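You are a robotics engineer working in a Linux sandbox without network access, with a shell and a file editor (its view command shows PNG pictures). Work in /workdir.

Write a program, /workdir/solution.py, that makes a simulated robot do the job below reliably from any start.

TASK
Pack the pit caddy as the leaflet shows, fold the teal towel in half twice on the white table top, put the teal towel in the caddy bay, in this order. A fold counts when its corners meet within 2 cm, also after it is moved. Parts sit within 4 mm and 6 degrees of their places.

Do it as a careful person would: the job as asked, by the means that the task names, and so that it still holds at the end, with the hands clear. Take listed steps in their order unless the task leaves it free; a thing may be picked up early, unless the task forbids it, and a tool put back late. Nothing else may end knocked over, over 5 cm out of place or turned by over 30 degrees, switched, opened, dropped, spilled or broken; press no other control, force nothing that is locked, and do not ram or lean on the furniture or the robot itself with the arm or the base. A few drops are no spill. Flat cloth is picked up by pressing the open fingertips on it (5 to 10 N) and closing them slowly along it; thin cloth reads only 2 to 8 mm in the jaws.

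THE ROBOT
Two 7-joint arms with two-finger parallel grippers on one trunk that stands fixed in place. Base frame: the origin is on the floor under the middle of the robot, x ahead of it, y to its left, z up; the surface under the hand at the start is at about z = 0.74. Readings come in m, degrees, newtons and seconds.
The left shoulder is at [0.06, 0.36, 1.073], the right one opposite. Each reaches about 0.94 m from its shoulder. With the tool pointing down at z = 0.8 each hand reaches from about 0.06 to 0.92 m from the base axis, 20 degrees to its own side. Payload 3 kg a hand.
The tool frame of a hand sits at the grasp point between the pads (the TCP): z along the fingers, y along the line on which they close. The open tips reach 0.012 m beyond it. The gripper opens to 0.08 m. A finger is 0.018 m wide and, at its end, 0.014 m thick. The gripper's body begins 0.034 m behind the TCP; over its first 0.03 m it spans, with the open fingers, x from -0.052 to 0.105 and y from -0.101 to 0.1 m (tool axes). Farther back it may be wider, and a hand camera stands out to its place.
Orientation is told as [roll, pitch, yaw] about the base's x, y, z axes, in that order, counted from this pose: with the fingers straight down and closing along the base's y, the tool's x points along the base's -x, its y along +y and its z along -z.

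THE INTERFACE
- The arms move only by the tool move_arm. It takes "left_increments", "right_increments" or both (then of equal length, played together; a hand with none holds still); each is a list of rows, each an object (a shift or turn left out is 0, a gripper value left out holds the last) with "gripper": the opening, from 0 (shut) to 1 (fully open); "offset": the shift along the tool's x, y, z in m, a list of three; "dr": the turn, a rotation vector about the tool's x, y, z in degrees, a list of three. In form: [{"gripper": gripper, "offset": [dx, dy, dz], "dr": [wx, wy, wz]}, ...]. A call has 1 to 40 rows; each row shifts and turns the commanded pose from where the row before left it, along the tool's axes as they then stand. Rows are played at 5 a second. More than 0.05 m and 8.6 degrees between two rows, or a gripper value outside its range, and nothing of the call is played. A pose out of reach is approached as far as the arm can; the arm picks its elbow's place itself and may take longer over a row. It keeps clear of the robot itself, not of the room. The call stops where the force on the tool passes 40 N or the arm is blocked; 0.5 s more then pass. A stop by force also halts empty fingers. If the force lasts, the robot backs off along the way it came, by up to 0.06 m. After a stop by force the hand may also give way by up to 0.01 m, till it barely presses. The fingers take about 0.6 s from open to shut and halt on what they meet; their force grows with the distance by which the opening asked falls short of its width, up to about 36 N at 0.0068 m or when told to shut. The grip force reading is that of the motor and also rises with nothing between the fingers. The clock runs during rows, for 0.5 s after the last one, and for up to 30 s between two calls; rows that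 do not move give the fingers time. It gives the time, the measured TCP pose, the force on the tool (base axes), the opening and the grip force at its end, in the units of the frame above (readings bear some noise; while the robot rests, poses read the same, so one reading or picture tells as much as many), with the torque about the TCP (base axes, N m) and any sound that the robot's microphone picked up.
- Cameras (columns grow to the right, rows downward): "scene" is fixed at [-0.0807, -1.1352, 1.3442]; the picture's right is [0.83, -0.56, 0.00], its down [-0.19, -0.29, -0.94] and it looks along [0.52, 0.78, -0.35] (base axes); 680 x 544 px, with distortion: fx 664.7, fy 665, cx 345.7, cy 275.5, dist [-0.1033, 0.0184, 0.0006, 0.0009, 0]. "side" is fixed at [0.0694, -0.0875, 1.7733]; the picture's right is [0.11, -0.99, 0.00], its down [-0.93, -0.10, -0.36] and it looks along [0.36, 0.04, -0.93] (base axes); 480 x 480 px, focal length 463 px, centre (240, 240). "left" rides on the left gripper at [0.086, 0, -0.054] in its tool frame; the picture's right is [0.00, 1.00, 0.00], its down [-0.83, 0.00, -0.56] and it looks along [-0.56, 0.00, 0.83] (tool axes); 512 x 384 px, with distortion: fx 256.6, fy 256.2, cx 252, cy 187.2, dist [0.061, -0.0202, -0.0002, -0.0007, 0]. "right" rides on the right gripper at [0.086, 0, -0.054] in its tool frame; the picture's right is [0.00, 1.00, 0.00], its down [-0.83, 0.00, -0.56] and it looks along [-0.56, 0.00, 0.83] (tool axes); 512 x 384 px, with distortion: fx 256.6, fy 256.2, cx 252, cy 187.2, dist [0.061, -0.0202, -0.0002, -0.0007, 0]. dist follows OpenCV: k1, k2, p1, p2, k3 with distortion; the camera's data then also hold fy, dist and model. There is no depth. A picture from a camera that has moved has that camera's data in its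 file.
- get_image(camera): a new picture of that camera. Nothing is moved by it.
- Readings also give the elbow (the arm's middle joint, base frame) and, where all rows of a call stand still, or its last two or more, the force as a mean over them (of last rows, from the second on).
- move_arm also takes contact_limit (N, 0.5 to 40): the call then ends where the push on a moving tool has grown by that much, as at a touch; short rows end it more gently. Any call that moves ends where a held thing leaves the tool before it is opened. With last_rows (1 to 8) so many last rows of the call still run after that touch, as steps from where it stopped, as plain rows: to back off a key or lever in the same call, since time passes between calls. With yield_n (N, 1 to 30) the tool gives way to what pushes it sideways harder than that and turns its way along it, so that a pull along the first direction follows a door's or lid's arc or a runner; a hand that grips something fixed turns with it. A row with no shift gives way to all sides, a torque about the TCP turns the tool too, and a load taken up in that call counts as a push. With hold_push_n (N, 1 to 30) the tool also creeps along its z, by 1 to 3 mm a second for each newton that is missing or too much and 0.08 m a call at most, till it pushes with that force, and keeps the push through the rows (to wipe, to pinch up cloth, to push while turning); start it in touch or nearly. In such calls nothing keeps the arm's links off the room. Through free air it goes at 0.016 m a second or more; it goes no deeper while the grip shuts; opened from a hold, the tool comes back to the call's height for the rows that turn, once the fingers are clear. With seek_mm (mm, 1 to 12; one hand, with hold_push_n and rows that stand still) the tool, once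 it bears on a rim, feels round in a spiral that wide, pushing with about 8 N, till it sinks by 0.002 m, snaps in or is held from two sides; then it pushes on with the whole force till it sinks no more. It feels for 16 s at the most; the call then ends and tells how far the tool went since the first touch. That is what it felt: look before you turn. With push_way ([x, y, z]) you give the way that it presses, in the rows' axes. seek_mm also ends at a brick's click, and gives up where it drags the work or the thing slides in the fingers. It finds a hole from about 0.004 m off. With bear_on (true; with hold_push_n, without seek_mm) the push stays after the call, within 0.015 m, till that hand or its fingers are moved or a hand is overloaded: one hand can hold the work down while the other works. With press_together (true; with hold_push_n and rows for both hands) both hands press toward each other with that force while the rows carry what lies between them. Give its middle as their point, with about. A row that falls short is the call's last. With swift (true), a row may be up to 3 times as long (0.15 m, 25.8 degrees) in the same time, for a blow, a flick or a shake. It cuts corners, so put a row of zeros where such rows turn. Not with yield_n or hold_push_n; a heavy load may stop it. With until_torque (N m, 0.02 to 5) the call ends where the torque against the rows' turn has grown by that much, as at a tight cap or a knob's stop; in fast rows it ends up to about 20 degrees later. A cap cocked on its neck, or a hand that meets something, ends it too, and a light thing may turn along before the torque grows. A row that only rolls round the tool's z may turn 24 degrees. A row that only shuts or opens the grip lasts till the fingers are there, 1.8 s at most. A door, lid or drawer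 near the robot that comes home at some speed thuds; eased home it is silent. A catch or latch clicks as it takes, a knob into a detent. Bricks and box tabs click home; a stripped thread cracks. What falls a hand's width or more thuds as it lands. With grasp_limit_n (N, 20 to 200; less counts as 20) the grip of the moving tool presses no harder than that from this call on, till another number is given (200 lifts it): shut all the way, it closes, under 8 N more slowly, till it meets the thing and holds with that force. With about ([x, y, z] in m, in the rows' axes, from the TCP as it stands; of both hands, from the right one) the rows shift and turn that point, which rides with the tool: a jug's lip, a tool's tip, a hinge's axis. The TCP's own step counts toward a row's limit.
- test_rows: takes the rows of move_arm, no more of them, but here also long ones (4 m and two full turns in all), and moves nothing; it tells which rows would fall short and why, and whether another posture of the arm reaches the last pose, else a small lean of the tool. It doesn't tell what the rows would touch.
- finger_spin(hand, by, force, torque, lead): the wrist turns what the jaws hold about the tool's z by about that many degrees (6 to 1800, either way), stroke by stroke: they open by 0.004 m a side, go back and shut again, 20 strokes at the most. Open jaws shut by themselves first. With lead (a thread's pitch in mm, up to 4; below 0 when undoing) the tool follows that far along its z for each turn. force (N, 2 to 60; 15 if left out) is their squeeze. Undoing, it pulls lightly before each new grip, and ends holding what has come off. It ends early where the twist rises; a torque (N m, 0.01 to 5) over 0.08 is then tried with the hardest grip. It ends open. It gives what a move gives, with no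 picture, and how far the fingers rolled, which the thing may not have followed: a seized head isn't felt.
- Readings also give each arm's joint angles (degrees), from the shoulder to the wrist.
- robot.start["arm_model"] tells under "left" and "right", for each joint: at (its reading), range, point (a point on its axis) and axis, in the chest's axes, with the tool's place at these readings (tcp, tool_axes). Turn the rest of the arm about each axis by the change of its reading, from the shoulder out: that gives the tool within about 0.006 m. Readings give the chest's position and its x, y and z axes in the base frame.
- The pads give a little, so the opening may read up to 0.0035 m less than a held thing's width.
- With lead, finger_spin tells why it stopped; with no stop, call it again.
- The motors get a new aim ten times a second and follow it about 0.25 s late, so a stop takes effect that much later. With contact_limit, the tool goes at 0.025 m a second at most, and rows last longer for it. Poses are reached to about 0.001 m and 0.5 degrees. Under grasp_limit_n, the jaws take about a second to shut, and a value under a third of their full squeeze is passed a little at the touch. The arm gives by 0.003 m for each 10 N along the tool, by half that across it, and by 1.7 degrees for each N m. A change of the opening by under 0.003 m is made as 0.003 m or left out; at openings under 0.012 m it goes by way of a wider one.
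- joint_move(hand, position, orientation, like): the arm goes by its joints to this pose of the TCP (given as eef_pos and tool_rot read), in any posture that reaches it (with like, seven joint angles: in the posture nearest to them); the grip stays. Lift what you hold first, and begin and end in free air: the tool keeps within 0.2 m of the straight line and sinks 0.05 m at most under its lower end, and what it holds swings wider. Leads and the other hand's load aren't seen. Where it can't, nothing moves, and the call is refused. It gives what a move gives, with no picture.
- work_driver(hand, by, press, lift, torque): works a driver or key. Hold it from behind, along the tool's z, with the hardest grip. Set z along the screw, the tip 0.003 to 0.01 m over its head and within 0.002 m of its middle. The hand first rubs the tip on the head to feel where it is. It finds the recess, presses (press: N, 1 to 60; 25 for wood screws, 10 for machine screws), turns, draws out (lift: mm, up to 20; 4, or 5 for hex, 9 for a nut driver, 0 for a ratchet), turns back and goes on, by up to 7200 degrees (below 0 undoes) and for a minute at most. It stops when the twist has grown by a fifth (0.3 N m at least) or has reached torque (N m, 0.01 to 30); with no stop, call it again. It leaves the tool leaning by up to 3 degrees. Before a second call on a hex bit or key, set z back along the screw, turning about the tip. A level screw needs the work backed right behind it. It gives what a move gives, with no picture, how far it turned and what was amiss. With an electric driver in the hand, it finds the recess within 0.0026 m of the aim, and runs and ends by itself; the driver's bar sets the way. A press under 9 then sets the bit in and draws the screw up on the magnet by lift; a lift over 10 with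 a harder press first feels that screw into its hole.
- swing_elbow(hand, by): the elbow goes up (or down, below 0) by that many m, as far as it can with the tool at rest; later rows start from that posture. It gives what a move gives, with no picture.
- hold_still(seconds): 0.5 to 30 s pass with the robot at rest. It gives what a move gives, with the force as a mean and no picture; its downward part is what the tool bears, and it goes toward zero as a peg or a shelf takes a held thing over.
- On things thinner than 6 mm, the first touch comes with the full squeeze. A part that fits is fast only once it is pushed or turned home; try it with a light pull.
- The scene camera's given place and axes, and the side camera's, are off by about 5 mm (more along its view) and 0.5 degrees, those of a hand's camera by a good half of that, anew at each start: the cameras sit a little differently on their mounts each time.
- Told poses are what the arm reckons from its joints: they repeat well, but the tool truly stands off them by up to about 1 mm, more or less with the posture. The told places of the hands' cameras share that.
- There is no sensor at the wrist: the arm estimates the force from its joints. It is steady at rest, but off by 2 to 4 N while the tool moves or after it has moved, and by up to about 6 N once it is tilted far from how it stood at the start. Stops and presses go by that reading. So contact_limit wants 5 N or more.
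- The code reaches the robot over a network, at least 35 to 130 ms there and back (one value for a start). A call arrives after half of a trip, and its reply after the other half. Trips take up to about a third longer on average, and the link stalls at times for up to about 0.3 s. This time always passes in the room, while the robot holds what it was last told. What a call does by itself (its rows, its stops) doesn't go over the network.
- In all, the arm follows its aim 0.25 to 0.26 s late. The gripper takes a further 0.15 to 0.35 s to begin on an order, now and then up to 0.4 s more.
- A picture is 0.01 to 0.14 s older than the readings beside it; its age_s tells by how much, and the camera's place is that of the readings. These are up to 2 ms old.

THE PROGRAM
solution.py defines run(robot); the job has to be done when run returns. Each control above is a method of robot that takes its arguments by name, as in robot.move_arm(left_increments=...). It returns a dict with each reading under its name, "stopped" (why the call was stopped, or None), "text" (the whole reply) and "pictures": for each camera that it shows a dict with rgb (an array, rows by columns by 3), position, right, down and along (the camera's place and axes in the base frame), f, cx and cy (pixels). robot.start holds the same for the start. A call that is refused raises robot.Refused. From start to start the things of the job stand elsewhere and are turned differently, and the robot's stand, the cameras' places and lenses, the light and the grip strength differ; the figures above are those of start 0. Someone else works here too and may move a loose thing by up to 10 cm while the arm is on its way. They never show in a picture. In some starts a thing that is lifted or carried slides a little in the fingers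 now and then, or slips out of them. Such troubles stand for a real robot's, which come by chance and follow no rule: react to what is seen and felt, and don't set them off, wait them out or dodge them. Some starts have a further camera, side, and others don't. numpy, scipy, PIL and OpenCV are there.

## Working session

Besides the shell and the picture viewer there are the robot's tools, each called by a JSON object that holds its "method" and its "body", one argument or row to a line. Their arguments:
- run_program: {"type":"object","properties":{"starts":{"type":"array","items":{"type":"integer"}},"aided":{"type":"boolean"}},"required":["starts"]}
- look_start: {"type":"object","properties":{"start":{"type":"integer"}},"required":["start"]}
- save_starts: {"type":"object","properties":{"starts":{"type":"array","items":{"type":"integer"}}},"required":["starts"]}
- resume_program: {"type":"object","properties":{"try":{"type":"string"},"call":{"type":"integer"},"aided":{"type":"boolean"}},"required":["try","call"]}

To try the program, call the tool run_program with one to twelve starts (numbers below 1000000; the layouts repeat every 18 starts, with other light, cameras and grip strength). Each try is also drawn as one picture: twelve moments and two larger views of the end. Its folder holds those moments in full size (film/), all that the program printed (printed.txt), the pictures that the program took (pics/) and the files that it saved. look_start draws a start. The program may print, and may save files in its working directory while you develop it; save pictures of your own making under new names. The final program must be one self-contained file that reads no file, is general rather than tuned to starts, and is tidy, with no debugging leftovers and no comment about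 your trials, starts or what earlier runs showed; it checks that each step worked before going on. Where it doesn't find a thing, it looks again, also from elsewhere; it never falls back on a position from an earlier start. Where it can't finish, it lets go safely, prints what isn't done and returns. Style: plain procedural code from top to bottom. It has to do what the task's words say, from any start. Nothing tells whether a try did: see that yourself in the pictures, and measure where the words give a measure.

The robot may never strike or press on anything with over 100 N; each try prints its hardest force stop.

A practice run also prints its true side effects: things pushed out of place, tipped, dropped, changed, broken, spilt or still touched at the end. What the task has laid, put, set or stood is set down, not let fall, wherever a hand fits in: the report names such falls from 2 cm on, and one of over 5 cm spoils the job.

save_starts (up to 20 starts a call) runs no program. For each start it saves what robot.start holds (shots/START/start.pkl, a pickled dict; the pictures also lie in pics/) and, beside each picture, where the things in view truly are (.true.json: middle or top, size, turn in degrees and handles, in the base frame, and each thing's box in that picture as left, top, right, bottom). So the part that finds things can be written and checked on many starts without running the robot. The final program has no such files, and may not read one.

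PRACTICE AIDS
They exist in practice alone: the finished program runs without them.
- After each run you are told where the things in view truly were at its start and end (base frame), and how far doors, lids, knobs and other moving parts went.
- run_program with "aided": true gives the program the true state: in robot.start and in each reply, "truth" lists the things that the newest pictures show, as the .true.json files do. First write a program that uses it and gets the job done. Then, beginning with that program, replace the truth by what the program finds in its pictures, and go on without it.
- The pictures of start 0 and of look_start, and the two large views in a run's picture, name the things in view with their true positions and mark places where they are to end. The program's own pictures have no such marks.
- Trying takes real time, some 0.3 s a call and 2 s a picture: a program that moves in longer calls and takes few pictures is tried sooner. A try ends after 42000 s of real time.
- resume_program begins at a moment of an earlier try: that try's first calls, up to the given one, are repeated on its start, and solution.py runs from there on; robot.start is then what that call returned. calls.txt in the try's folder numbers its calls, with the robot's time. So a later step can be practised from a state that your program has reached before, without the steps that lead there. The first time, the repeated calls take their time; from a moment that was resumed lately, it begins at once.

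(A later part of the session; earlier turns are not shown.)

```bash
cd /workdir; cat src/i_towel.py src/j_fold.py
```

```text
# ---------------------------------------------------------------- handling the towel

NIP_OPENING, NIP_PUSH, FINGERTIP = 0.045, 5.5, np.array([0.018, 0.014, 0.012])
FLAP = 0.038  # A hem is scooped up with one fingertip beside it and the other one this far in.
NIP_PITCHES = (-15, 12)
HANDIEST = np.array([0.51, 0.0])  # Round this spot both hands reach best.


def fingertips_down(spot, yaw, pitch):
    """The poses at which the lowest line of the fingertips lies on the table, midway over the spot."""
    spot, yaw, pitch = np.asarray(spot, float), np.asarray(yaw, float), np.asarray(pitch, float)
    edge, (cos, sin) = np.sign(pitch) * FINGERTIP[0] / 2, np.moveaxis(direction(pitch), -1, 0)
    place = spot - direction(yaw) * (edge * cos - FINGERTIP[2] * sin)[..., None]
    height = state["table"] + FINGERTIP[2] * cos + edge * sin
    return np.stack(np.broadcast_arrays(place[..., 0], place[..., 1], height, 0.0, pitch, yaw), -1)


def abreast(goals, starts=None):
    """Ways to the goals on which two hands swing round each other, so that neither crosses the other's place."""
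    ways = {hand: segment((starts or state["aim"])[hand], goal, 5) for hand, goal in goals.items()}
    if len(goals) == 2:
        middles, gaps = (ways["left"] + ways["right"])[:, :2] / 2, (ways["left"] - ways["right"])[[0, -1], :2]
        halves = direction(90 + segment(*wrap(heading(gaps) - 90), 5)) * segment(*length(gaps), 5)[:, None] / 2
        for hand in goals:
            ways[hand][:, :2] = middles + SIDE[hand] * halves
    return {hand: way[1:] for hand, way in ways.items()}


def corner_nips(hand, corner, facing):
    """Poses for pinching a corner, with the hand facing about that way.

    A flat corner is scooped up from outside. Where the cloth lies in folds, the fingers close across
    the tip, so that they catch nothing else.
    """
    if corner["flat"]:
        closings = heading(corner["inward"]) + np.array([-44, 0, 44]) * (1 if corner["square"] else 0.6)
        spots = corner["tip"] + 0.017 * corner["inward"] + direction(closings) * (FLAP - NIP_OPENING / 2 - 0.012)
    else:
        closings = heading(corner["inward"]) + np.array([65, 90, 115])
        spots = np.tile(corner["tip"] + 0.026 * corner["inward"], (3, 1))
    yaws = wrist_yaw(hand, spots, facing + wrap(closings - 90 - facing, 180))[0]
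    return np.vstack([fingertips_down(spots, yaws, pitch) for pitch in NIP_PITCHES])


def cramped(hand, spots):
    """From 0 to 1, how near these spots are to the shoulder, where the arm presses less gently."""
    return ramp(length(spots[..., :2] - SHOULDERS[hand][:2]), 0.51, 0.43)


def can_nip(hand, pose):
    return pose[0] > state["front"] + 0.03 and length(pose[:2] - SHOULDERS[hand][:2]) > 0.34


def make_way(robot, hands):
    """Takes the other hand to its resting place if only one is to work."""
    if len(hands) == 1:
        hop(robot, {OTHER[hand]: rest_pose(OTHER[hand]) for hand in hands}, opening=0.08)


def free_hands(poses, cloud, opening=NIP_OPENING, margin=0.012):
    return all(clearance(raised(pose, 0.003), opening, cloud) > margin for pose in poses)


def nip(robot, poses, inward=None):
    """Presses the open fingertips on the cloth, pinches it up and takes them off the table.

    Given the way from a hem into the cloth, the inner finger stays put and the outer one goes the whole way.
    """
    def rise(by):
        move(robot, {hand: [raised(state["aim"][hand], by)] for hand in poses})

    def rows(hand):
        width = state["width"][hand]
        count = int(np.ceil(width / 0.005 - 0.1))
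        slide = 0 if inward is None else np.sign(tool_axes(poses[hand])[:2, 1] @ inward) * width / count / 2
        closing = [{"gripper": float(opening / 0.08), "offset": [0, float(slide), 0]}
                   for opening in np.linspace(width, 0, count + 1)[1:]]
        return [{}] * 3 + closing + [{}]

    if move(robot, {hand: [raised(pose, 0.03)] for hand, pose in poses.items()}, step=0.03):
        return False
    trust_readings(*poses)
    if move(robot, {hand: [raised(pose, 0.005)] for hand, pose in poses.items()}, contact_limit=8) == "out of reach":
        return False
    down = unit(sum(-UP @ tool_axes(pose) for pose in poses.values()))
    reply = robot.move_arm(**{hand + "_increments": rows(hand) for hand in poses},
                           hold_push_n=NIP_PUSH, push_way=down.tolist(), grasp_limit_n=200)
    note(reply, exact=poses)
    if reply["stopped"]:
        rise(0.002)
        note(robot.move_arm(**{hand + "_increments": [{"gripper": 0.0}] for hand in poses}))
    rise(0.006)
    return all(map(has_cloth, poses))


def has_cloth(hand, layers=1):
    """Whether at least so many layers of cloth lie between the fingers."""
    return {1: 0.0007, 4: 0.003}[layers] < state["width"][hand] < 0.03


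def leave_cloth(robot, hands, opening=0.06):
    if hands:
        note(robot.move_arm(**{hand + "_increments": [{"gripper": opening / 0.08}] for hand in hands}))
        move(robot, {hand: [raised(state["aim"][hand], 0.06)] for hand in hands}, step=0.02)


def take_cloth(robot, poses):
    """Pinches the cloth with each hand at its pose; lets go again unless all of them get hold of it."""
    for hand, pose in poses.items():
        for _ in range(3):
            if nip(robot, {hand: pose}):
                break
            leave_cloth(robot, [hand], NIP_OPENING)
        else:
            leave_cloth(robot, list(poses))
            return False
    return True


def pair_merit(outline, first, second):
    """How much it promises to lift the towel by these two corners.

    The ends of a long side are best. A short side helps too, but not twice running.
    """
    gap = second["tip"] - first["tip"]
    aimed = [ramp(abs(abs(wrap(heading(way) - heading(corner["inward"]))) - 45), 30, 14)
             for corner, way in ((first, gap), (second, -gap)) if corner["square"]]
    straight = max(edge_between(outline, first, second), edge_between(outline, second, first))
    short = 0.0 if 0.17 < state["spacing"] < TOWEL_SHORT else 0.7
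    side = np.interp(length(gap), [0.12, 0.21, 0.29, 0.33, 0.4, 0.42], [0, short, short, 1, 1, 0])
    return np.interp(length(gap), [0.1, 0.4], [0.08, 0.22]) + side * (0.6 * min(aimed, default=0) + 0.4 * straight)


def plan_lift(robot, outline, corners):
    """Chooses two corners to lift the towel by, or else one; returns each hand's corner and pose.

    A little chance is mixed in, so that a choice that leads nowhere isn't made over and over.
    """
    plans, cloud = [], obstacles()
    corners = [(corner, corner["score"] * state["dice"].uniform(0.75, 1.25)) for corner in corners[:7]]
    for (left, left_score), (right, right_score) in permutations(corners, 2):
        gap = left["tip"] - right["tip"]
        if length(gap) > 0.12 and abs(wrap(heading(gap) - 90)) < 92:
            facings, picks = {"left": heading(-gap), "right": heading(gap)}, dict(zip(HANDS, (left, right)))
            poses = {hand: corner_nips(hand, picks[hand], facings[hand])[order]
                     for hand, order in zip(HANDS, lattice(range(6), range(6)).T)}
            loads = effort({hand: np.stack([poses[hand], raised(poses[hand], 0.12)], 1) for hand in HANDS}, apart=0.11)
            square = sum(direction(2 * (poses[hand][:, 5] - facings[hand]))[:, 0] for hand in HANDS)
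            ease = 0.8 + 0.1 * square - 0.1 * sum(cramped(hand, poses[hand]) for hand in HANDS)
            merits = left_score * right_score * pair_merit(outline, left, right) * ease
            plans += [(merits[k], loads[k], picks, {hand: poses[hand][k] for hand in HANDS}) for k in range(len(loads))]
    for hand, (corner, score), facing in product(HANDS, corners, (-90, 90)):
        plans += [(0.02 * score, effort({hand: np.array([pose, raised(pose, 0.12)])}), {hand: corner}, {hand: pose})
                  for pose in corner_nips(hand, corner, facing)]
    tests = Counter()
    for _, load, picks, poses in sorted(plans, key=lambda plan: -plan[0] * (1 - 0.35 * plan[1])):
        handy = load < 1 and all(can_nip(hand, pose) for hand, pose in poses.items())
        if handy and tests[len(poses)] < 12 and free_hands(poses.values(), cloud):
            tests[len(poses)] += 1
            make_way(robot, poses)
            if can_approach(robot, poses):
                return picks, poses
    return {}, {}


def approach(poses, height=0.26):
    """The ways on which the hands, from high over the table, come to hover over these poses."""
    ways = abreast({hand: at_height(pose, height) for hand, pose in poses.items()})
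    return {hand: np.array([*ways[hand], raised(pose, 0.12)]) for hand, pose in poses.items()}


def can_approach(robot, poses, height=0.26):
    ways = approach(poses, height)
    return effort(ways) < 1.15 and in_reach(robot, {hand: [*ways[hand], raised(poses[hand], 0.003)] for hand in poses})


# Hanging cloth is laid along a course: how far the hands have travelled, and how high the fingertips are.
# A frame tells where: the place at which the hands' middle ends, the heading square to the line between
# the hands, and the lead, which is 1 if they travel along that heading and -1 if against it.

def travel(frames):
    return direction(frames[..., 2]) * frames[..., 3:]


def free_frames(headings, leads, course, width):
    """The frames in which cloth of this width lands on the bare table, with a cost for lack of room."""
    x, y = state["walls"] - ROOM
    frames = lattice(span(x - 0.14, x + 0.31, 0.025), span(y - 0.66, y - 0.16, 0.025), headings, leads)
    rim = lattice(np.linspace(-course[-1, 0], 0.04, 5), np.linspace(-width / 2, width / 2, 5))
    ahead = travel(frames)[:, None]
    room = room_at(frames[:, None, :2] + ahead * rim[:, :1] + left_of(ahead) * rim[:, 1:]).min(axis=1)
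    return frames[room > 0.01], 4 * np.maximum(0.08 - room[room > 0.01], 0)


def lay_ways(frames, pitches, spacing, course):
    ahead, ways = travel(frames)[:, None], {}
    for hand, pitch in pitches.items():
        spots = (frames[:, None, :2] + ahead * (course[:, :1] - course[-1, 0])
                 + left_of(direction(frames[:, 2:3])) * SIDE[hand] * spacing / 2)
        yaw = wrist_yaw(hand, frames, frames[:, 2] - 90 * SIDE[hand])[0]
        ways[hand] = fingertips_down(spots, yaw[:, None], pitch) + course[:, 1:] * np.eye(6)[2]
        ways[hand][..., :2] = spots
    return ways


def rate_lays(frames, costs, pitches, spacing, course, apart=0.09):
    """The frames that the arms can manage, each with its cost and the hands' ways."""
    if not len(frames):
        return []
    ways = lay_ways(frames, pitches, spacing, course)
    idle = {hand: np.broadcast_to(state["aim"][hand], (len(frames), len(course), 6)) for hand in HANDS}
    loads = effort({**idle, **ways}, apart)
    return [(costs[k] + max(loads[k], 0.3) - 0.002 * sum(pitches.values()), frames[k],
             {hand: ways[hand][k] for hand in ways}) for k in np.flatnonzero(loads < 1.1)]


def lay_down(robot, lays, hands):
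    """Lays the hanging cloth in the best of the rated ways that is free and in reach; False if there is none."""
    cloud, tried = obstacles(), []
    for _, frame, ways in sorted(lays, key=lambda lay: lay[0])[:1500]:
        if len(tried) > 14 or any(length((frame - other) * [1, 1, 0.003, 1]) < 0.04 for other in tried):
            continue
        if all(free_hands(way[:0:-1], cloud) for way in ways.values()):
            tried.append(frame)
            lead_in = abreast({hand: way[0] for hand, way in ways.items()})
            if (effort(lead_in) < max(effort(ways), 0.95) + 0.2
                    and in_reach(robot, {hand: [*lead_in[hand], *ways[hand][1:]] for hand in hands})):
                state.update(way=travel(frame), towel=frame[:2].copy(), released=[way[-1, :2] for way in ways.values()])
                return not (move(robot, lead_in, step=0.02)
                            or move(robot, {hand: way[1:] for hand, way in ways.items()}, step=0.014))
    return False


def give_up(robot):
    """Lowers whatever cloth the hands hold to the table and leaves it there."""
    hands = [hand for hand in HANDS if has_cloth(hand)]
    for height in np.arange(0.03, SAFE_HEIGHT, 0.03) if hands else ():
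        lowered = {hand: [at_height(state["aim"][hand], height)] for hand in hands}
        if all(free_hands(way, obstacles()) for way in lowered.values()):
            move(robot, lowered, step=0.02)
            state["towel"] = np.mean([state["aim"][hand][:2] for hand in hands], axis=0)
            break
    leave_cloth(robot, hands)
    state.update(folds=0, way=None)


def lift(robot, hands, height):
    """Lifts the cloth gently; False if a hand has lost it."""
    move(robot, {hand: [at_height(state["aim"][hand], height)] for hand in hands}, step=0.018)
    return all(has_cloth(hand) for hand in hands)


def pull_taut(robot, widest):
    """Moves the hands apart till the cloth between them is straight; returns their distance."""
    def apart(by, **options):
        way = np.r_[unit((state["aim"]["left"] - state["aim"]["right"])[:2]), 0, 0, 0, 0]
        move(robot, {hand: [state["aim"][hand] + way * SIDE[hand] * by / 2] for hand in HANDS}, **options)

    def spacing():
        return length((state["pose"]["left"] - state["pose"]["right"])[:2])

    apart(widest - spacing(), step=0.0035, contact_limit=5)
    apart(-0.008)
    return spacing()


def hang_out(robot, hands):
    """Holds the towel up over the middle of the free table; returns the hands that still have it and their distance."""
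    if not lift(robot, hands, 0.2):
        return go_on_alone(robot, hands)
    gap = length((state["aim"]["left"] - state["aim"]["right"])[:2])
    half, height = (gap / 2 - 0.005, 0.4) if len(hands) == 2 else (0.05, 0.48)
    middle = np.array([0.48, state["walls"][1] - ROOM[1] - 0.42, state["table"] + height, 0, -15, 0])
    move(robot, abreast({hand: middle + SIDE[hand] * np.array([0, half, 0, 0, 0, -90]) for hand in hands}), step=0.03)
    spacing = pull_taut(robot, 0.46) if len(hands) == 2 and all(map(has_cloth, hands)) else 0.0
    return (hands, spacing) if all(map(has_cloth, hands)) else go_on_alone(robot, hands)


def go_on_alone(robot, hands):
    """Takes a hand that has lost the towel out of the way, and hangs the towel from the other one."""
    for hand in filter(has_cloth, hands):
        make_way(robot, [hand])
        return hang_out(robot, [hand])
    return [], 0.0


def spread_once(robot, outline, corners):
    """Lifts the towel by two corners, or else by one, lets it hang and lays it out again."""
    picks, poses = plan_lift(robot, outline, corners)
    if not poses or move(robot, approach(poses), opening=NIP_OPENING) or not take_cloth(robot, poses):
        return
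    hands, spacing = hang_out(robot, list(poses))
    state.update(folds=0, spacing=spacing)
    neat = [hand for hand in hands if picks[hand]["flat"]]
    hem = -sum(SIDE[hand] * picks[hand]["inward"] @ direction(poses[hand][5] + 90) for hand in neat)
    leads = [np.sign(hem)] if abs(hem) > 0.5 else [-1, 1]
    hang = np.interp(spacing, [0, 0.1, 0.26, 0.33], [0.45, 0.35, TOWEL_LONG - FLAP, TOWEL_SHORT - FLAP])
    # Laid aslant, both a long and a short side can be taken next.
    slant = 90 if not spacing else 0 if spacing > (TOWEL_SHORT if len(neat) == 2 else TOWEL_LONG) else 42
    for share in (1.0, 0.85, 0.6) if hands else ():
        course = np.array([[0, hang + 0.015], [0, hang - 0.004], [0.3 * hang * share, 0.83 * hang],
                           [(hang + 0.035) * share, 0.012 if len(neat) == 2 else 0.03]])
        headings = np.arange(-48, 49, 12) if spacing else np.arange(-180, 180, 15)
        frames, costs = free_frames(headings, leads, course, max(spacing + 0.05, 0.2))
        costs += 0.012 * np.abs(np.abs(wrap(frames[:, 2], 180)) - slant)
        costs += 2 * length(frames[:, :2] - travel(frames) * hang / 2 - HANDIEST)
        lays = [lay for pitches in lattice(*[NIP_PITCHES] * len(hands))
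                for lay in rate_lays(frames, costs, dict(zip(hands, pitches)), spacing, course)]
        if lay_down(robot, lays, hands):
            state["towel"] -= state["way"] * hang / 2
            return leave_cloth(robot, hands)
    give_up(robot)


# ---------------------------------------------------------------- folding the towel

# The towel after each fold: its size along the fold and across it, and how ragged its outline may be.
STRIP = (TOWEL_LONG + 0.003, TOWEL_SHORT / 2, 0.0095)
PACKET = (TOWEL_SHORT / 2 + 0.002, TOWEL_LONG / 2 + 0.007, 0.0044)
GATE = np.array([BAY[0], -CADDY_HALF[1] - 0.065])
SCOOP_OPENING, SCOOP_ROLL = 0.03, 7


def scoop_pose(edge, inward, yaw, pitch, roll, opening=NIP_OPENING):
    """The pose for scooping up an edge at this spot, rolled so that the outer finger is the lower one."""
    pose = fingertips_down(edge + inward * (opening / 2 - NIP_OPENING + FLAP), yaw, pitch)
    pose[2] += np.radians(roll) * (opening / 2 + FINGERTIP[2])
    pose[3] = roll * np.sign(direction(yaw + 90) @ inward)
    return pose


def fold_way(hand, grip):
    """The poses on which a hand scoops up a corner and carries it in an arch onto its partner."""
    corner, partner = grip["corners"] + grip["aside"]
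    onward, reach = unit(partner - corner), length(partner - corner) - 2 * FLAP
    yaw = wrist_yaw(hand, corner, grip["facing"])[0]
    shares, heights = np.array([[0.2, 0.5, 0.78, 1.0], [0.3, 0.475, 0.3, 0.0]])
    arch = fingertips_down(corner + np.outer(FLAP + shares * reach, onward), yaw, grip["pitch"])
    arch[:, 2] += np.maximum(heights * reach, 0.004 + 0.004 * grip["layers"])
    return np.vstack([scoop_pose(corner, onward, yaw, grip["pitch"], 3 * (grip["layers"] - 1)), arch])


def corner_near(view, corner, outward, aside):
    """A corner as seen from near, given the ways out over its hem and in along it; None if it isn't there."""
    hem, side = edge_near(view, corner + 0.025 * aside, outward), edge_near(view, corner - 0.025 * outward, -aside)
    if hem is None or side is None:
        return None
    return hem + side - corner + 0.025 * (outward - aside)


def fold_over(robot, plans):
    """Makes a fold by the easiest of these plans, each a grip for every hand that takes part.

    Returns False if the arms can do none of them.
    """
    def ways_of(plan):
        return {hand: fold_way(hand, grip) for hand, grip in plan.items()}

    def load(plan):
        return max(effort(ways_of(plan)), 0.5) + 0.2 * sum(cramped(hand, plan[hand]["corners"][0]) for hand in plan)

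    def measure(end):
        for hand, grip in plan.items():
            corners = grip["corners"]
            seen = corner_near(look(robot, hand), corners[end], unit(corners[end] - corners[1 - end]), unit(grip["aside"]))
            corners[end] = corners[end] if seen is None else seen

    cloud = obstacles()
    for plan in sorted(plans, key=load):
        ways = ways_of(plan)
        if effort(ways) < 1.1 and all(can_nip(hand, way[0]) and free_hands(way, cloud) for hand, way in ways.items()):
            make_way(robot, plan)
            lead_in = approach({hand: way[0] for hand, way in ways.items()})
            if effort(lead_in) < 1.2 and in_reach(robot, {hand: [*lead_in[hand], *ways[hand]] for hand in plan}):
                break
    else:
        return False
    if move(robot, lead_in, opening=NIP_OPENING):
        return True
    measure(0)
    corner, partner = np.mean([grip["corners"] for grip in plan.values()], axis=0)
    if (nip(robot, {hand: way[0] for hand, way in ways_of(plan).items()}, partner - corner)
            and not move(robot, {hand: way[1:-1] for hand, way in ways_of(plan).items()}, step=0.014)):
        measure(1)
        move(robot, {hand: way[-1:] for hand, way in ways_of(plan).items()}, step=0.014)
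        state.update(folds=plan[min(plan)]["layers"], way=unit(corner - partner))
        let_down(robot, plan)
    else:
        give_up(robot)
    return True


def let_down(robot, plan):
    leave_cloth(robot, list(plan), 0.08)


def first_folds(corners):
    """The plans for folding the flat towel along its length, given its corners counterclockwise from a long side."""
    plans = []
    for ends, pitches in product(([[0, 3], [1, 2]], [[3, 0], [2, 1]]), lattice(NIP_PITCHES, NIP_PITCHES)):
        pairs = sorted(corners[ends], key=lambda pair: -pair[0, 1])
        across = unit(np.sum(pairs[1] - pairs[0], axis=0))
        plans.append({hand: {"corners": pair, "aside": 0.012 * SIDE[hand] * across, "facing": heading(SIDE[hand] * across),
                             "pitch": pitch, "layers": 1} for hand, pair, pitch in zip(HANDS, pairs, pitches)})
    return plans


def second_folds(free, across):
    """The plans for folding the strip away from the caddy, given its free corners and the way to its folded side."""
    pair = free[np.argsort(-free[:, 1])]
    return [{hand: {"corners": pair.copy(), "aside": 0.045 * across, "facing": wrap(heading(across), 180),
                    "pitch": pitch, "layers": 2}} for hand, pitch in product(HANDS, NIP_PITCHES)]


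def fold_towel(robot):
    """Spreads the towel till it lies flat and folds it twice, starting anew whenever a fold isn't neat."""
    while state["rounds"] < 60:
        state["rounds"] += 1
        outline, corners = see_towel(robot)
        strip = loop_of(outline, state["way"], *STRIP) if state["folds"] == 1 else None
        if not (strip and fold_over(robot, second_folds(*strip))) and not fold_over(robot, first_folds(outline)):
            spread_once(robot, outline, corners)
        if state["folds"] == 2:
            return
    raise Unfinished("the towel could not be folded neatly")


# ---------------------------------------------------------------- putting the towel away

def see_packet(robot):
    """Looks straight down at the folded towel and the caddy; returns the towel's outline, or None."""
    stand_back(robot)
    x, y = state["towel"]
    for ahead in (0.055, 0.11):
        place = np.r_[max(x + ahead, 0.42), (2 * y + state["caddy"][1]) / 3, state["table"] + SAFE_HEIGHT]
        view = look_from(robot, "left", np.r_[place, 0, 25, 0])
        outline = towel_outline([view], *work_area(), height=0.004)
        if outline is not None and follow_caddy(view):
            state["towel"] = centre_of(outline)
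            break
    return outline


def draw_packet(robot, loop, outward, course):
    """Scoops up the packet's fold and draws it along a course of places in the caddy's frame and heights.

    Most of the packet stays on what it lies on, which keeps the layers together.
    """
    roll = np.radians(SCOOP_ROLL)
    spots = np.array([in_caddy(spot)[:2] for spot in course[:, :2]])
    yaws = segment(wrap(heading(outward) - 90), state["caddy"][2], len(course) + 1)[1:]

    def way_for(loop, pitch):
        scoop = fingertips_down(loop + outward * (0.0095 - SCOOP_OPENING / 2), wrap(heading(outward) - 90), pitch)
        scoop += [0, 0, roll * (SCOOP_OPENING / 2 + FINGERTIP[2]), -SCOOP_ROLL, 0, 0]
        scoop[2] += CADDY_FLOOR * (np.abs(caddy_spots(loop)) < CADDY_HALF).all()
        return np.vstack([scoop, fingertips_down(spots, yaws, pitch) + course[:, 2:] * np.eye(6)[2]])

    cloud = obstacles()
    for pitch in sorted((-15, 12, 20), key=lambda pitch: max(effort({"left": way_for(loop, pitch)}), 0.5)):
        way = way_for(loop, pitch)
        if free_hands(way, cloud, SCOOP_OPENING, 0.002) and in_reach(robot, {"left": [raised(way[0], 0.12), *way]}):
            break
    else:
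        return False
    if hop(robot, {"left": raised(way[0], 0.12)}, opening=SCOOP_OPENING):
        return False
    loop = edge_near(look(robot, "left"), loop, outward)
    if loop is None:
        return False
    way = way_for(loop, pitch)
    done = nip(robot, {"left": way[0]}, -outward) and has_cloth("left", 4)
    if done:
        way[0] = raised(state["aim"]["left"], 0.01)
        done = not any(go(robot, "left", *stretch, step=0.012) for stretch in np.array_split(way, 2))
        state["way"] = direction(state["aim"]["left"][5] + 90)
    done = done and has_cloth("left")
    leave_cloth(robot, ["left"], 0.026)
    return done


def stow_towel(robot):
    """Draws the packet up to the bay's end, looks at it again and draws it in; False if it isn't neat."""
    lined_up = False
    for _ in range(7):
        outline = see_packet(robot)
        if outline is None:
            return False
        in_bay = (np.abs(caddy_spots(outline) - BAY) < BAY_HALF + 0.002).all(axis=1)
        packet = loop_of(outline, state["way"], *PACKET[:2], PACKET[2] + 0.003 * in_bay.any())
        if packet is None or in_bay.all():
            return packet is not None
        grip = caddy_spots(packet[0] - 0.02 * packet[1])
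        if lined_up:
            over = np.array([[-0.165, 0.07], [-0.14, 0.085], [-0.10, 0.085], [-0.04, 0.055], [0.02, 0.035], [0.086, 0.018]])
            course = np.c_[np.full(len(over), BAY[0]), over][over[:, 0] > min(grip[1] + 0.015, 0.08)]
        else:
            goal = np.r_[GATE[0], max(GATE[1] - 0.02, grip[1] + 0.05)]
            course = np.c_[grip + np.outer([0.25, 0.7, 1], goal - grip), [0.09, 0.05, 0.014]]
        if draw_packet(robot, *packet, course):
            state["towel"], lined_up = state["aim"]["left"][:2] - 0.08 * state["way"], True
    raise Unfinished("the folded towel could not be put into the bay")


def pack_towel(robot):
    chart_table(robot)
    fold_towel(robot)
    while not stow_towel(robot):
        state["folds"] = 0
        fold_towel(robot)
```

```bash
cd /workdir; cat src/h_towel_see.py; sed -n 1,150p w/src_bak_064/j_fold.py
```

```text
# ---------------------------------------------------------------- seeing the towel

TOWEL_LONG, TOWEL_SHORT = 0.389, 0.275
OUTLINE_GAP = 0.002


def plan_view(views, name, low, high, gap, height=0.002):
    """A layer as seen from above on a level: one map for each view, NaN where it doesn't show."""
    xs, ys = np.arange(low[0], high[0], gap), np.arange(low[1], high[1], gap)
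    cells = lattice(xs, ys, [state["table"] + height])
    return np.array([sample(layer(view, name), project(view, cells)).reshape(len(xs), len(ys)) for view in views])


def towel_outline(views, low, high, gap=0.001, height=0.002):
    """The outline of the teal patch that the views agree on, counterclockwise; or None."""
    teal = np.nan_to_num(np.fmin.reduce(plan_view(views, "teal", low, high, gap, height)))
    teal = cv2.morphologyEx(cv2.GaussianBlur(teal, (0, 0), 0.8), cv2.MORPH_CLOSE, np.ones((5, 5), np.uint8))
    patches, _ = cv2.findContours(np.uint8(teal > 0.45), cv2.RETR_EXTERNAL, cv2.CHAIN_APPROX_NONE)
    patch = max(patches, key=cv2.contourArea, default=None)
    if patch is None or cv2.contourArea(patch) * gap ** 2 < 0.001:
        return None
    line = ndimage.gaussian_filter1d(patch[:, 0, ::-1] * gap + np.asarray(low)[:2], 1.5, axis=0, mode="wrap")
    line = line[::int(np.sign(area_of(line)))]
    along = np.r_[0, np.cumsum(length(np.diff(line, axis=0)))]
    return np.c_[tuple(np.interp(np.arange(0, along[-1], OUTLINE_GAP), along, line[:, k]) for k in (0, 1))]


def area_of(outline):
    return np.sum(outline[:, 0] * np.roll(outline[:, 1], -1) - outline[:, 1] * np.roll(outline[:, 0], -1)) / 2


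def left_of(way):
    return np.asarray(way)[..., ::-1] * [-1, 1]


def straight_run(points):
    """The line along which these points set out: a point on it, its way, and how far they keep to it."""
    for count in range(8, min(len(points), 30), 2):
        middle = points[2:count].mean(axis=0)
        way = unit((points[2:count] - middle).T @ np.arange(count - 2))
        if count > 8 and np.abs((points[2:count] - middle) @ left_of(way)).max() > 0.0015:
            break
        run = middle, way, count * OUTLINE_GAP
    return run


def flatness(views, tip, inward):
    """How evenly the cloth is shaded behind a corner, from 0 (in folds) to 1 (flat)."""
    reach, aside = lattice(span(0.012, 0.065, 0.003), span(-25, 25, 5)).T
    points = np.c_[tip + reach[:, None] * direction(heading(inward) + aside), 0 * reach + state["table"] + 0.002]
    shades = [np.log(sample(cv2.GaussianBlur(layer(view, "bright"), (0, 0), 1), project(view, points)) + 0.001)
              for view in views]
    return ramp(np.mean([shade.std() for shade in shades if np.isfinite(shade).all()] or 1), 0.12, 0.06)


def corners_of(outline, views):
    """The outline's pointed places, those first that look most like a corner of the towel."""
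    sharp, pointed = (wrap(heading(np.roll(outline, -reach, axis=0) - outline)
                           - heading(outline - np.roll(outline, reach, axis=0))) for reach in (8, 20))
    corners = []
    for index in np.flatnonzero((sharp > 25) & (sharp == ndimage.maximum_filter1d(sharp, 21, mode="wrap"))):
        onward = np.roll(outline, -index, axis=0)
        (a, way_a, run_a), (b, way_b, run_b) = straight_run(onward), straight_run(np.roll(onward[::-1], 1, axis=0))
        angle = (heading(way_b) - heading(way_a)) % 360
        tip = a + way_a * np.linalg.lstsq(np.c_[way_a, -way_b], b - a, rcond=None)[0][0]
        inward = direction(heading(way_a) + angle / 2)
        square = (np.exp(-((angle - 92) / 18) ** 2) * ramp(length(outline - tip).min(), 0.008, 0.004)
                  * (0.4 + 0.3 * ramp(run_a, 0.016, 0.05) + 0.3 * ramp(run_b, 0.016, 0.05)))
        if square < 0.25:
            tip, inward = onward[0], left_of(unit(onward[12] - onward[-12]))
        even = flatness(views, tip, inward)
        score = max(square * (0.35 + 0.65 * even), 0.08 + 0.17 * ramp(pointed[index], 30, 120))
        puckered = any(length(tip - spot) < 0.07 for spot in state["released"])
        corners.append({"tip": tip, "inward": inward, "square": square > 0.25, "flat": even > 0.4, "index": index,
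                        "score": score * (0.6 if puckered else 1.0)})
    return sorted(corners, key=lambda corner: -corner["score"])


def edge_between(outline, first, second):
    """How straight the outline runs from one corner to the other, from 0 to 1."""
    stretch = np.roll(outline, -first["index"], axis=0)[:(second["index"] - first["index"]) % len(outline)]
    off = (stretch - first["tip"]) @ left_of(unit(second["tip"] - first["tip"]))
    return ramp(np.abs(off).max(), 0.035, 0.012)


def rectangle_of(outline):
    """The four corners of the outline's straight sides, counterclockwise from a long side; and its worst stray."""
    corners = cv2.boxPoints(cv2.minAreaRect(np.float32(outline))).astype(float)
    corners = corners[::int(np.sign(area_of(corners)))]
    if length(corners[1] - corners[0]) < length(corners[2] - corners[1]):
        corners = np.roll(corners, 1, axis=0)
    for _ in range(3):
        normals = left_of(unit(np.roll(corners, -1, axis=0) - corners))
        off = dot(outline[:, None] - corners, normals)
        side = off.argmin(axis=1)
        lines = [cv2.fitLine(np.float32(outline[side == k] * 1000), cv2.DIST_HUBER, 0, 0.01, 0.01).ravel()
                 for k in range(4) if np.sum(side == k) > 5]
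        if len(lines) < 4:
            break
        corners = np.array([a[2:] + a[:2] * np.linalg.lstsq(np.c_[a[:2], -b[:2]], b[2:] - a[2:], rcond=None)[0][0]
                            for a, b in zip(np.roll(lines, 1, axis=0), lines)], float) / 1000
    missing = length(outline[:, None] - corners).min(axis=0).max()
    return corners, max(np.abs(off.min(axis=1)).max(), missing * 0.7)


def clean_edge(outline, way):
    """The two corners of a long side of the towel that lies flat to beyond the middle, counterclockwise; or None.

    A hem that was held may be tucked under a little, so only the side that trailed along this way counts,
    unless the towel shows its full width.
    """
    corners = rectangle_of(outline)[0]
    for first, second in (corners[:2], corners[2:]):
        ahead = unit(second - first)
        along, depth = (outline - first) @ ahead, (outline - first) @ left_of(ahead)
        flanks = [along[(depth > 0.02) & (depth < TOWEL_SHORT / 2 + 0.025) & (side * (along - TOWEL_LONG / 2) > 0)]
                  for side in (-1, 1)]
        if min(map(len, flanks)) < 50 or max(map(np.ptp, flanks)) > 0.02:
            continue
        start, end = map(np.median, flanks)
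        base = depth[(depth < 0.1) & (along > start + 0.025) & (along < end - 0.025)]
        trailed = way is not None and left_of(ahead) @ way > 0.7
        tucked = TOWEL_SHORT - np.median(depth[depth > 0.19].tolist() or 0)
        ends = first + start * ahead, first + end * ahead
        if (abs(end - start - TOWEL_LONG) < 0.018 and len(base) and np.abs(base).max() < 0.011
                and all(length(outline - corner).min() < 0.013 for corner in ends)
                and -0.02 < tucked < (0.068 if trailed else 0.008)):
            return ends
    return None


def loop_of(outline, way, along, across, ragged):
    """The middle and the outward way of the folded side that led along this way; None unless the fold is neat.

    Neat is a rectangle of about this size along that side and across it. If the corners of the
    layers don't meet, one layer stands out and the rectangle is too large or too ragged.
    """
    corners, stray = rectangle_of(outline)
    sides = np.roll(corners, -1, axis=0) - corners
    lead = (-left_of(unit(sides)) @ way).argmax()
    excess = length(np.roll(sides, -lead, axis=0)) - [along, across] * 2
    if stray > ragged or excess.max() > 0.010 or excess.min() < -0.021:
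        return None
    outward = unit(-left_of(sides[lead] - sides[lead - 2]))
    return corners.mean(axis=0) + outward * ((corners[lead] + sides[lead] / 2 - corners.mean(axis=0)) @ outward), outward


def edge_near(view, spot, outward):
    """The towel's edge where it is expected at this spot, as seen from near; None if it isn't there."""
    steps = np.arange(-0.025, 0.0251, 0.0005)
    spots = spot + steps[:, None, None] * outward + span(-0.015, 0.015, 0.003)[:, None] * left_of(outward)
    points = np.dstack([spots, np.full(spots.shape[:2], state["table"] + 0.003)])
    teal = np.nan_to_num(sample(layer(view, "teal"), project(view, points))) > 0.45
    if teal[:20].mean() < 0.7 or teal[-20:].mean() > 0.3:
        return None
    return spot + outward * np.median(steps[-1 - teal[::-1].argmax(axis=0)])


def work_area():
    """The low and high corner of the part of the table where the towel is looked for."""
    x, y = state["walls"] - ROOM
    return np.array([state.get("front", x - 0.30), y - 0.95]), np.array([x + 0.48, y + 0.2])


def centre_of(outline):
    return (outline.min(axis=0) + outline.max(axis=0)) / 2


def front_edge(views):
    """Where the white table top begins."""
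    x, y = state["walls"] - ROOM
    white = np.nan_to_num(plan_view(views, "white", [x - 0.3, y - 0.65], [x, y - 0.2], 0.002)).max(axis=0)
    return x - 0.294 + 0.002 * np.flatnonzero(white.mean(axis=1) < 0.3).max(initial=0)


def chart_table(robot):
    """Notes where the towel and the other heap of cloth lie, and how much room each spot of the table has."""
    x, y = state["walls"] - ROOM
    spots = (("right", 0.0, -0.88, 20), ("right", 0.1, -0.5, 5), ("left", 0.0, -0.3, 20))
    views = [look_from(robot, hand, np.array([x + ahead, y + aside, state["table"] + 0.36, 0, pitch, 0]))
             for hand, ahead, aside, pitch in spots]
    state.setdefault("front", front_edge(views))
    low, high = work_area()
    outline = towel_outline(views, low, high)
    if outline is None:
        raise Unfinished("the towel was not found")
    state["towel"] = centre_of(outline)
    cells = lattice(np.arange(low[0], high[0], 0.01), np.arange(low[1], high[1], 0.01), [state["table"]])
    state["heaps"] = {"shirt": heap_cloud(views, "yellow", cells[cells[:, 1] < y - 0.25], 0.14)}
    bare = np.nan_to_num([plan_view(views, name, low, high, 0.01) for name in ("white", "teal")]).max(axis=(0, 1))
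    bare = ndimage.binary_closing(np.pad(bare > 0.4, 2), iterations=2)
    to_rim = ndimage.distance_transform_edt(bare)[2:-2, 2:-2] * 0.01 - 0.02
    to_things = cKDTree(obstacles()[:, :2]).query(cells[:, :2])[0].reshape(to_rim.shape)
    state["room"] = np.minimum(2 * to_rim, to_things)


def room_at(spots):
    return np.nan_to_num(sample(state["room"].T, (spots[..., :2] - work_area()[0]) / 0.01))


def stand_back(robot):
    """Takes the hands up and away from each other, and raises the elbows."""
    aims = state["aim"]
    apart = min(aims["left"][1] - aims["right"][1] - 0.34, 0)
    ways = {hand: [np.r_[aims[hand][0], aims[hand][1] + share * apart * (hand == "right"),
                         max(aims[hand][2], state["table"] + height), aims[hand][3:]]
                   for share, height in ((0.3, 0.16), (1, SAFE_HEIGHT))] for hand in HANDS}
    if move(robot, ways):
        for hand in HANDS[::-1] * 2:
            go(robot, hand, ways[hand][1], step=0.02)
    for hand in HANDS:
        note(robot.swing_elbow(hand=hand, by=0.2))
    unwind(robot)


def see_towel(robot):
    """Looks at the towel from two sides; returns its outline and its likely corners."""
    def vantage():
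        return np.clip(state["towel"], [0.45, -0.4], [0.6, 0.15])

    for _ in range(3):
        stand_back(robot)
        x, y = vantage()
        poses = {hand: np.array([x - 0.09 * side, y + 0.145 * side, state["table"] + 0.36, 0, -3, -90 * side])
                 for hand, side in SIDE.items()}
        if move(robot, abreast(poses), opening=0.08):
            park(robot)
        views = [look(robot, hand) for hand in HANDS]
        outline = towel_outline(views, *work_area())
        if outline is None:
            chart_table(robot)
            continue
        state["towel"] = centre_of(outline)
        if abs(vantage()[1] - y) < max(0.26 - np.ptp(outline[:, 1]) / 2, 0.035):
            break
    if outline is None:
        raise Unfinished("the towel was not found")
    return outline, corners_of(outline, views)


# ---------------------------------------------------------------- folding the towel
# Each fold is made by lifting the towel along its fold line, so that the halves hang side by side,
# and sweeping it down on the table with the fold leading.

# The towel after each fold: its size along the fold and across it, and how ragged its outline may be.
STRIP = (TOWEL_LONG + 0.003, TOWEL_SHORT / 2, 0.0095)
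PACKET = (TOWEL_SHORT / 2 + 0.002, TOWEL_LONG / 2 + 0.007, 0.0044)
SWEEP_SLIP = 0.006  # The half that lands on top gains this much in the sweep.
RIDGE_LIFT, RIDGE_REACH, RIDGE_TIPS, RIDGE_SLOPE = 0.085, 0.108, 0.05, 17
GATE = np.array([BAY[0], -CADDY_HALF[1] - 0.065])
SCOOP_OPENING, SCOOP_ROLL = 0.03, 7


def sweep_course(hang, end):
    return np.array([[0, hang + 0.025], [0.8 * hang, 0.72 * hang], [1.45 * hang, end + 0.01], [1.45 * hang + 0.02, end]])


def ridge_ways(first, loop, outward):
    """The poses for the second fold: one hand pinches the loop and lifts it, the other takes the ridge that rises."""
    second, out = OTHER[first], np.concatenate([outward, np.zeros(outward.shape[:-1] + (4,))], -1)
    pinch = fingertips_down(loop + 0.004 * outward, wrist_yaw(first, loop, heading(-outward))[0], -15)
    take = raised(fingertips_down(loop - RIDGE_REACH * outward,
                                  wrist_yaw(second, loop, heading(outward))[0], -33), RIDGE_TIPS)
    lifted = pinch + [0, 0, RIDGE_LIFT, 0, -5, 0]
    return {first: np.stack([pinch, lifted, lifted], -2),
            second: np.stack([raised(take, 0.06) - 0.07 * out, raised(take, 0.04) - 0.04 * out, take], -2)}


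def ridge_effort(first, loop, outward):
    crossed = np.maximum(-SIDE[first] * outward[..., 1] - 0.35, 0)
    return np.maximum(effort(ridge_ways(first, loop, outward)), 0.6 + 0.39 * cramped(first, loop)) + 10 * crossed


def strip_lays(leads, pitches, spacing):
    """The ways of laying the first fold, rated also by how well the second one can follow."""
    course = sweep_course(TOWEL_SHORT / 2 - 0.02, 0.012)
    frames, costs = free_frames(np.arange(-60, 61, 10), leads, course, TOWEL_LONG + 0.02)
    if len(frames):
        later = np.min([ridge_effort(hand, frames[:, :2] + 0.015 * travel(frames), travel(frames)) for hand in HANDS], 0)
        behind = frames[:, None, :2] + np.array([[-0.28], [-0.2], [0.12]]) * travel(frames)[:, None]
        crowded = cKDTree(obstacles()).query(np.insert(behind, 2, state["table"] + 0.1, axis=2))[0].min(axis=1) < 0.05
        costs += 2 * np.maximum(later, 0.6) + 2 * (later > 1) + crowded
    return rate_lays(frames, costs, pitches, spacing, course)


def fold_along(robot, first, second):
    """Folds the spread towel along its length, given the corners of its flat side; False if the arms can't."""
    inward, cloud = left_of(unit(second - first)), obstacles()
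    ends = dict(zip(HANDS, sorted((first, second), key=lambda end: -end[1])))
    across = unit(ends["left"] - ends["right"])
    onward = np.sign(-left_of(across) @ inward)

    def pose_at(hand, edge, pitch):
        spot = edge - SIDE[hand] * across * 0.012
        return fingertips_down(spot, wrist_yaw(hand, spot, heading(across) - 90 - 90 * SIDE[hand])[0], pitch)

    def poses_for(pitches, depth):
        return {hand: pose_at(hand, ends[hand] + depth * inward, pitches[hand]) for hand in HANDS}

    options = [dict(zip(HANDS, pitches)) for pitches in lattice(NIP_PITCHES, NIP_PITCHES)]
    for pitches in sorted(options, key=lambda pitches: max(effort(approach(poses_for(pitches, STRIP[1]))), 0.6)):
        lays = strip_lays([-1, 1], pitches, TOWEL_LONG - 0.04)
        poses = poses_for(pitches, STRIP[1])
        if lays and free_hands(poses.values(), cloud) and can_approach(robot, poses):
            break
    else:
        return False
    lead = min(lays, key=lambda lay: lay[0] + 0.4 * (lay[1][3] != onward))[1][3]
    depth = TOWEL_SHORT / 2 - SWEEP_SLIP * lead * onward
    if move(robot, approach(poses_for(pitches, depth)), opening=NIP_OPENING):
        return True
    for hand in HANDS:
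        view, outward = look(robot, hand), SIDE[hand] * across
        edge, base = edge_near(view, ends[hand] + depth * inward, outward), edge_near(view, ends[hand] - 0.03 * outward, -inward)
        if edge is None or base is None:
            return True
        poses[hand] = pose_at(hand, edge + 0.7 * inward * ((base - ends[hand]) @ inward), pitches[hand])
    if not take_cloth(robot, poses):
        return True
    if lift(robot, HANDS, 0.185):
        spacing = pull_taut(robot, TOWEL_LONG)
        if all(map(has_cloth, HANDS)) and lay_down(robot, strip_lays([lead], pitches, spacing), HANDS):
            leave_cloth(robot, HANDS)
            state.update(folds=1, towel=state["towel"] - 0.05 * state["way"])
            return True
    give_up(robot)
    return True


def packet_lays(pitches, spacing):
    """The ways of laying the second fold so that it points at the end of the caddy's bay."""
    course = sweep_course(TOWEL_LONG / 2 - 0.022, 0.014)
    before, aside, askew, lead = lattice(span(0.07, 0.19, 0.02), span(-0.04, 0.1, 0.02), np.arange(-30, 31, 10), [-1, 1]).T
    way = direction(state["caddy"][2] + 90 + askew)
    ends = in_caddy(GATE)[:2] - way * before[:, None] - left_of(way) * aside[:, None]
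    frames = np.c_[ends, heading(way * lead[:, None]), lead]
    rim = lattice(np.linspace(-course[-1, 0], 0, 4), [-0.08, 0.08])
    room = room_at(ends[:, None] + way[:, None] * rim[:, :1] + left_of(way)[:, None] * rim[:, 1:]).min(axis=1)
    swing = np.abs(frames[:, 2] + 90 - heading(state["aim"]["left"] - state["aim"]["right"]) % 360)
    costs = 0.006 * np.abs(askew) + 0.5 * np.abs(aside) / before + 0.001 * np.abs(wrap(swing)) + 3 * np.abs(before - 0.12)
    fit = (room > 0.01) & (np.abs(frames[:, 2]) < 115) & (np.abs(aside) < 0.6 * before)
    return rate_lays(frames[fit], costs[fit], pitches, spacing, course, apart=0.04)


def take_ridge(robot, first, loop, outward):
    """Gets hold of the strip's fold line with both hands and brings it level; False if a hand misses."""
    second, ways = OTHER[first], ridge_ways(first, loop, outward)
    if not nip(robot, first, ways[first][0]) or not has_cloth(first, 4) or go(robot, first, ways[first][1], step=0.01):
        return False
    for lower in (0.0, 0.012):
        if go(robot, second, *raised(ways[second][1:], -lower), step=0.025, opening=0.08):
            return False
        note(robot.move_arm(**{second + "_increments": [{"gripper": part} for part in (0.7, 0.45, 0.2, 0.0)]}))
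        if has_cloth(second, 4):
            pivot, pose = state["aim"][first], state["aim"][second]
            tilt = Rotation.from_rotvec(np.r_[left_of(outward), 0] * RIDGE_SLOPE, degrees=True).as_matrix()
            level = pose_from(pivot[:3] + tilt @ (pose[:3] - pivot[:3]), tilt @ tool_axes(pose))
            level[5] = pose[5]
            return not move(robot, {first: [raised(pivot, 0.135)], second: [raised(level, 0.135)]}, step=0.015)
        set_jaws(robot, second, 0.08)
    return False


def fold_across(robot, loop, outward):
    """Folds the strip in half, given the middle of its folded side; False if the arms can't."""
    cloud = obstacles()
    for first in sorted(HANDS, key=lambda hand: ridge_effort(hand, loop, outward)):
        ways = ridge_ways(first, loop, outward)
        lead_in = approach({hand: raised(way[0], 0 if hand == first else -0.1) for hand, way in ways.items()}, 0.17)
        if (ridge_effort(first, loop, outward) < 1.15 and effort(lead_in) < 1.15
                and all(free_hands([*lead_in[hand], *ways[hand]], cloud, 0.08) for hand in HANDS)
                and in_reach(robot, {hand: [*lead_in[hand], *raised(ways[hand], 0.003)] for hand in HANDS})):
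            break
    else:
        return False
    if move(robot, lead_in, opening=NIP_OPENING):
        return True
    seen = edge_near(look(robot, first), loop, outward)
    if seen is None:
        return True
    if take_ridge(robot, first, seen, outward) and all(has_cloth(hand, 4) for hand in HANDS):
        aims = state["aim"]
        lays = packet_lays({hand: aims[hand][4] for hand in HANDS}, length((aims["left"] - aims["right"])[:2]))
        if lay_down(robot, lays, HANDS):
            leave_cloth(robot, HANDS)
            state.update(folds=2, towel=state["towel"] - 0.08 * state["way"])
            return True
    give_up(robot)
```

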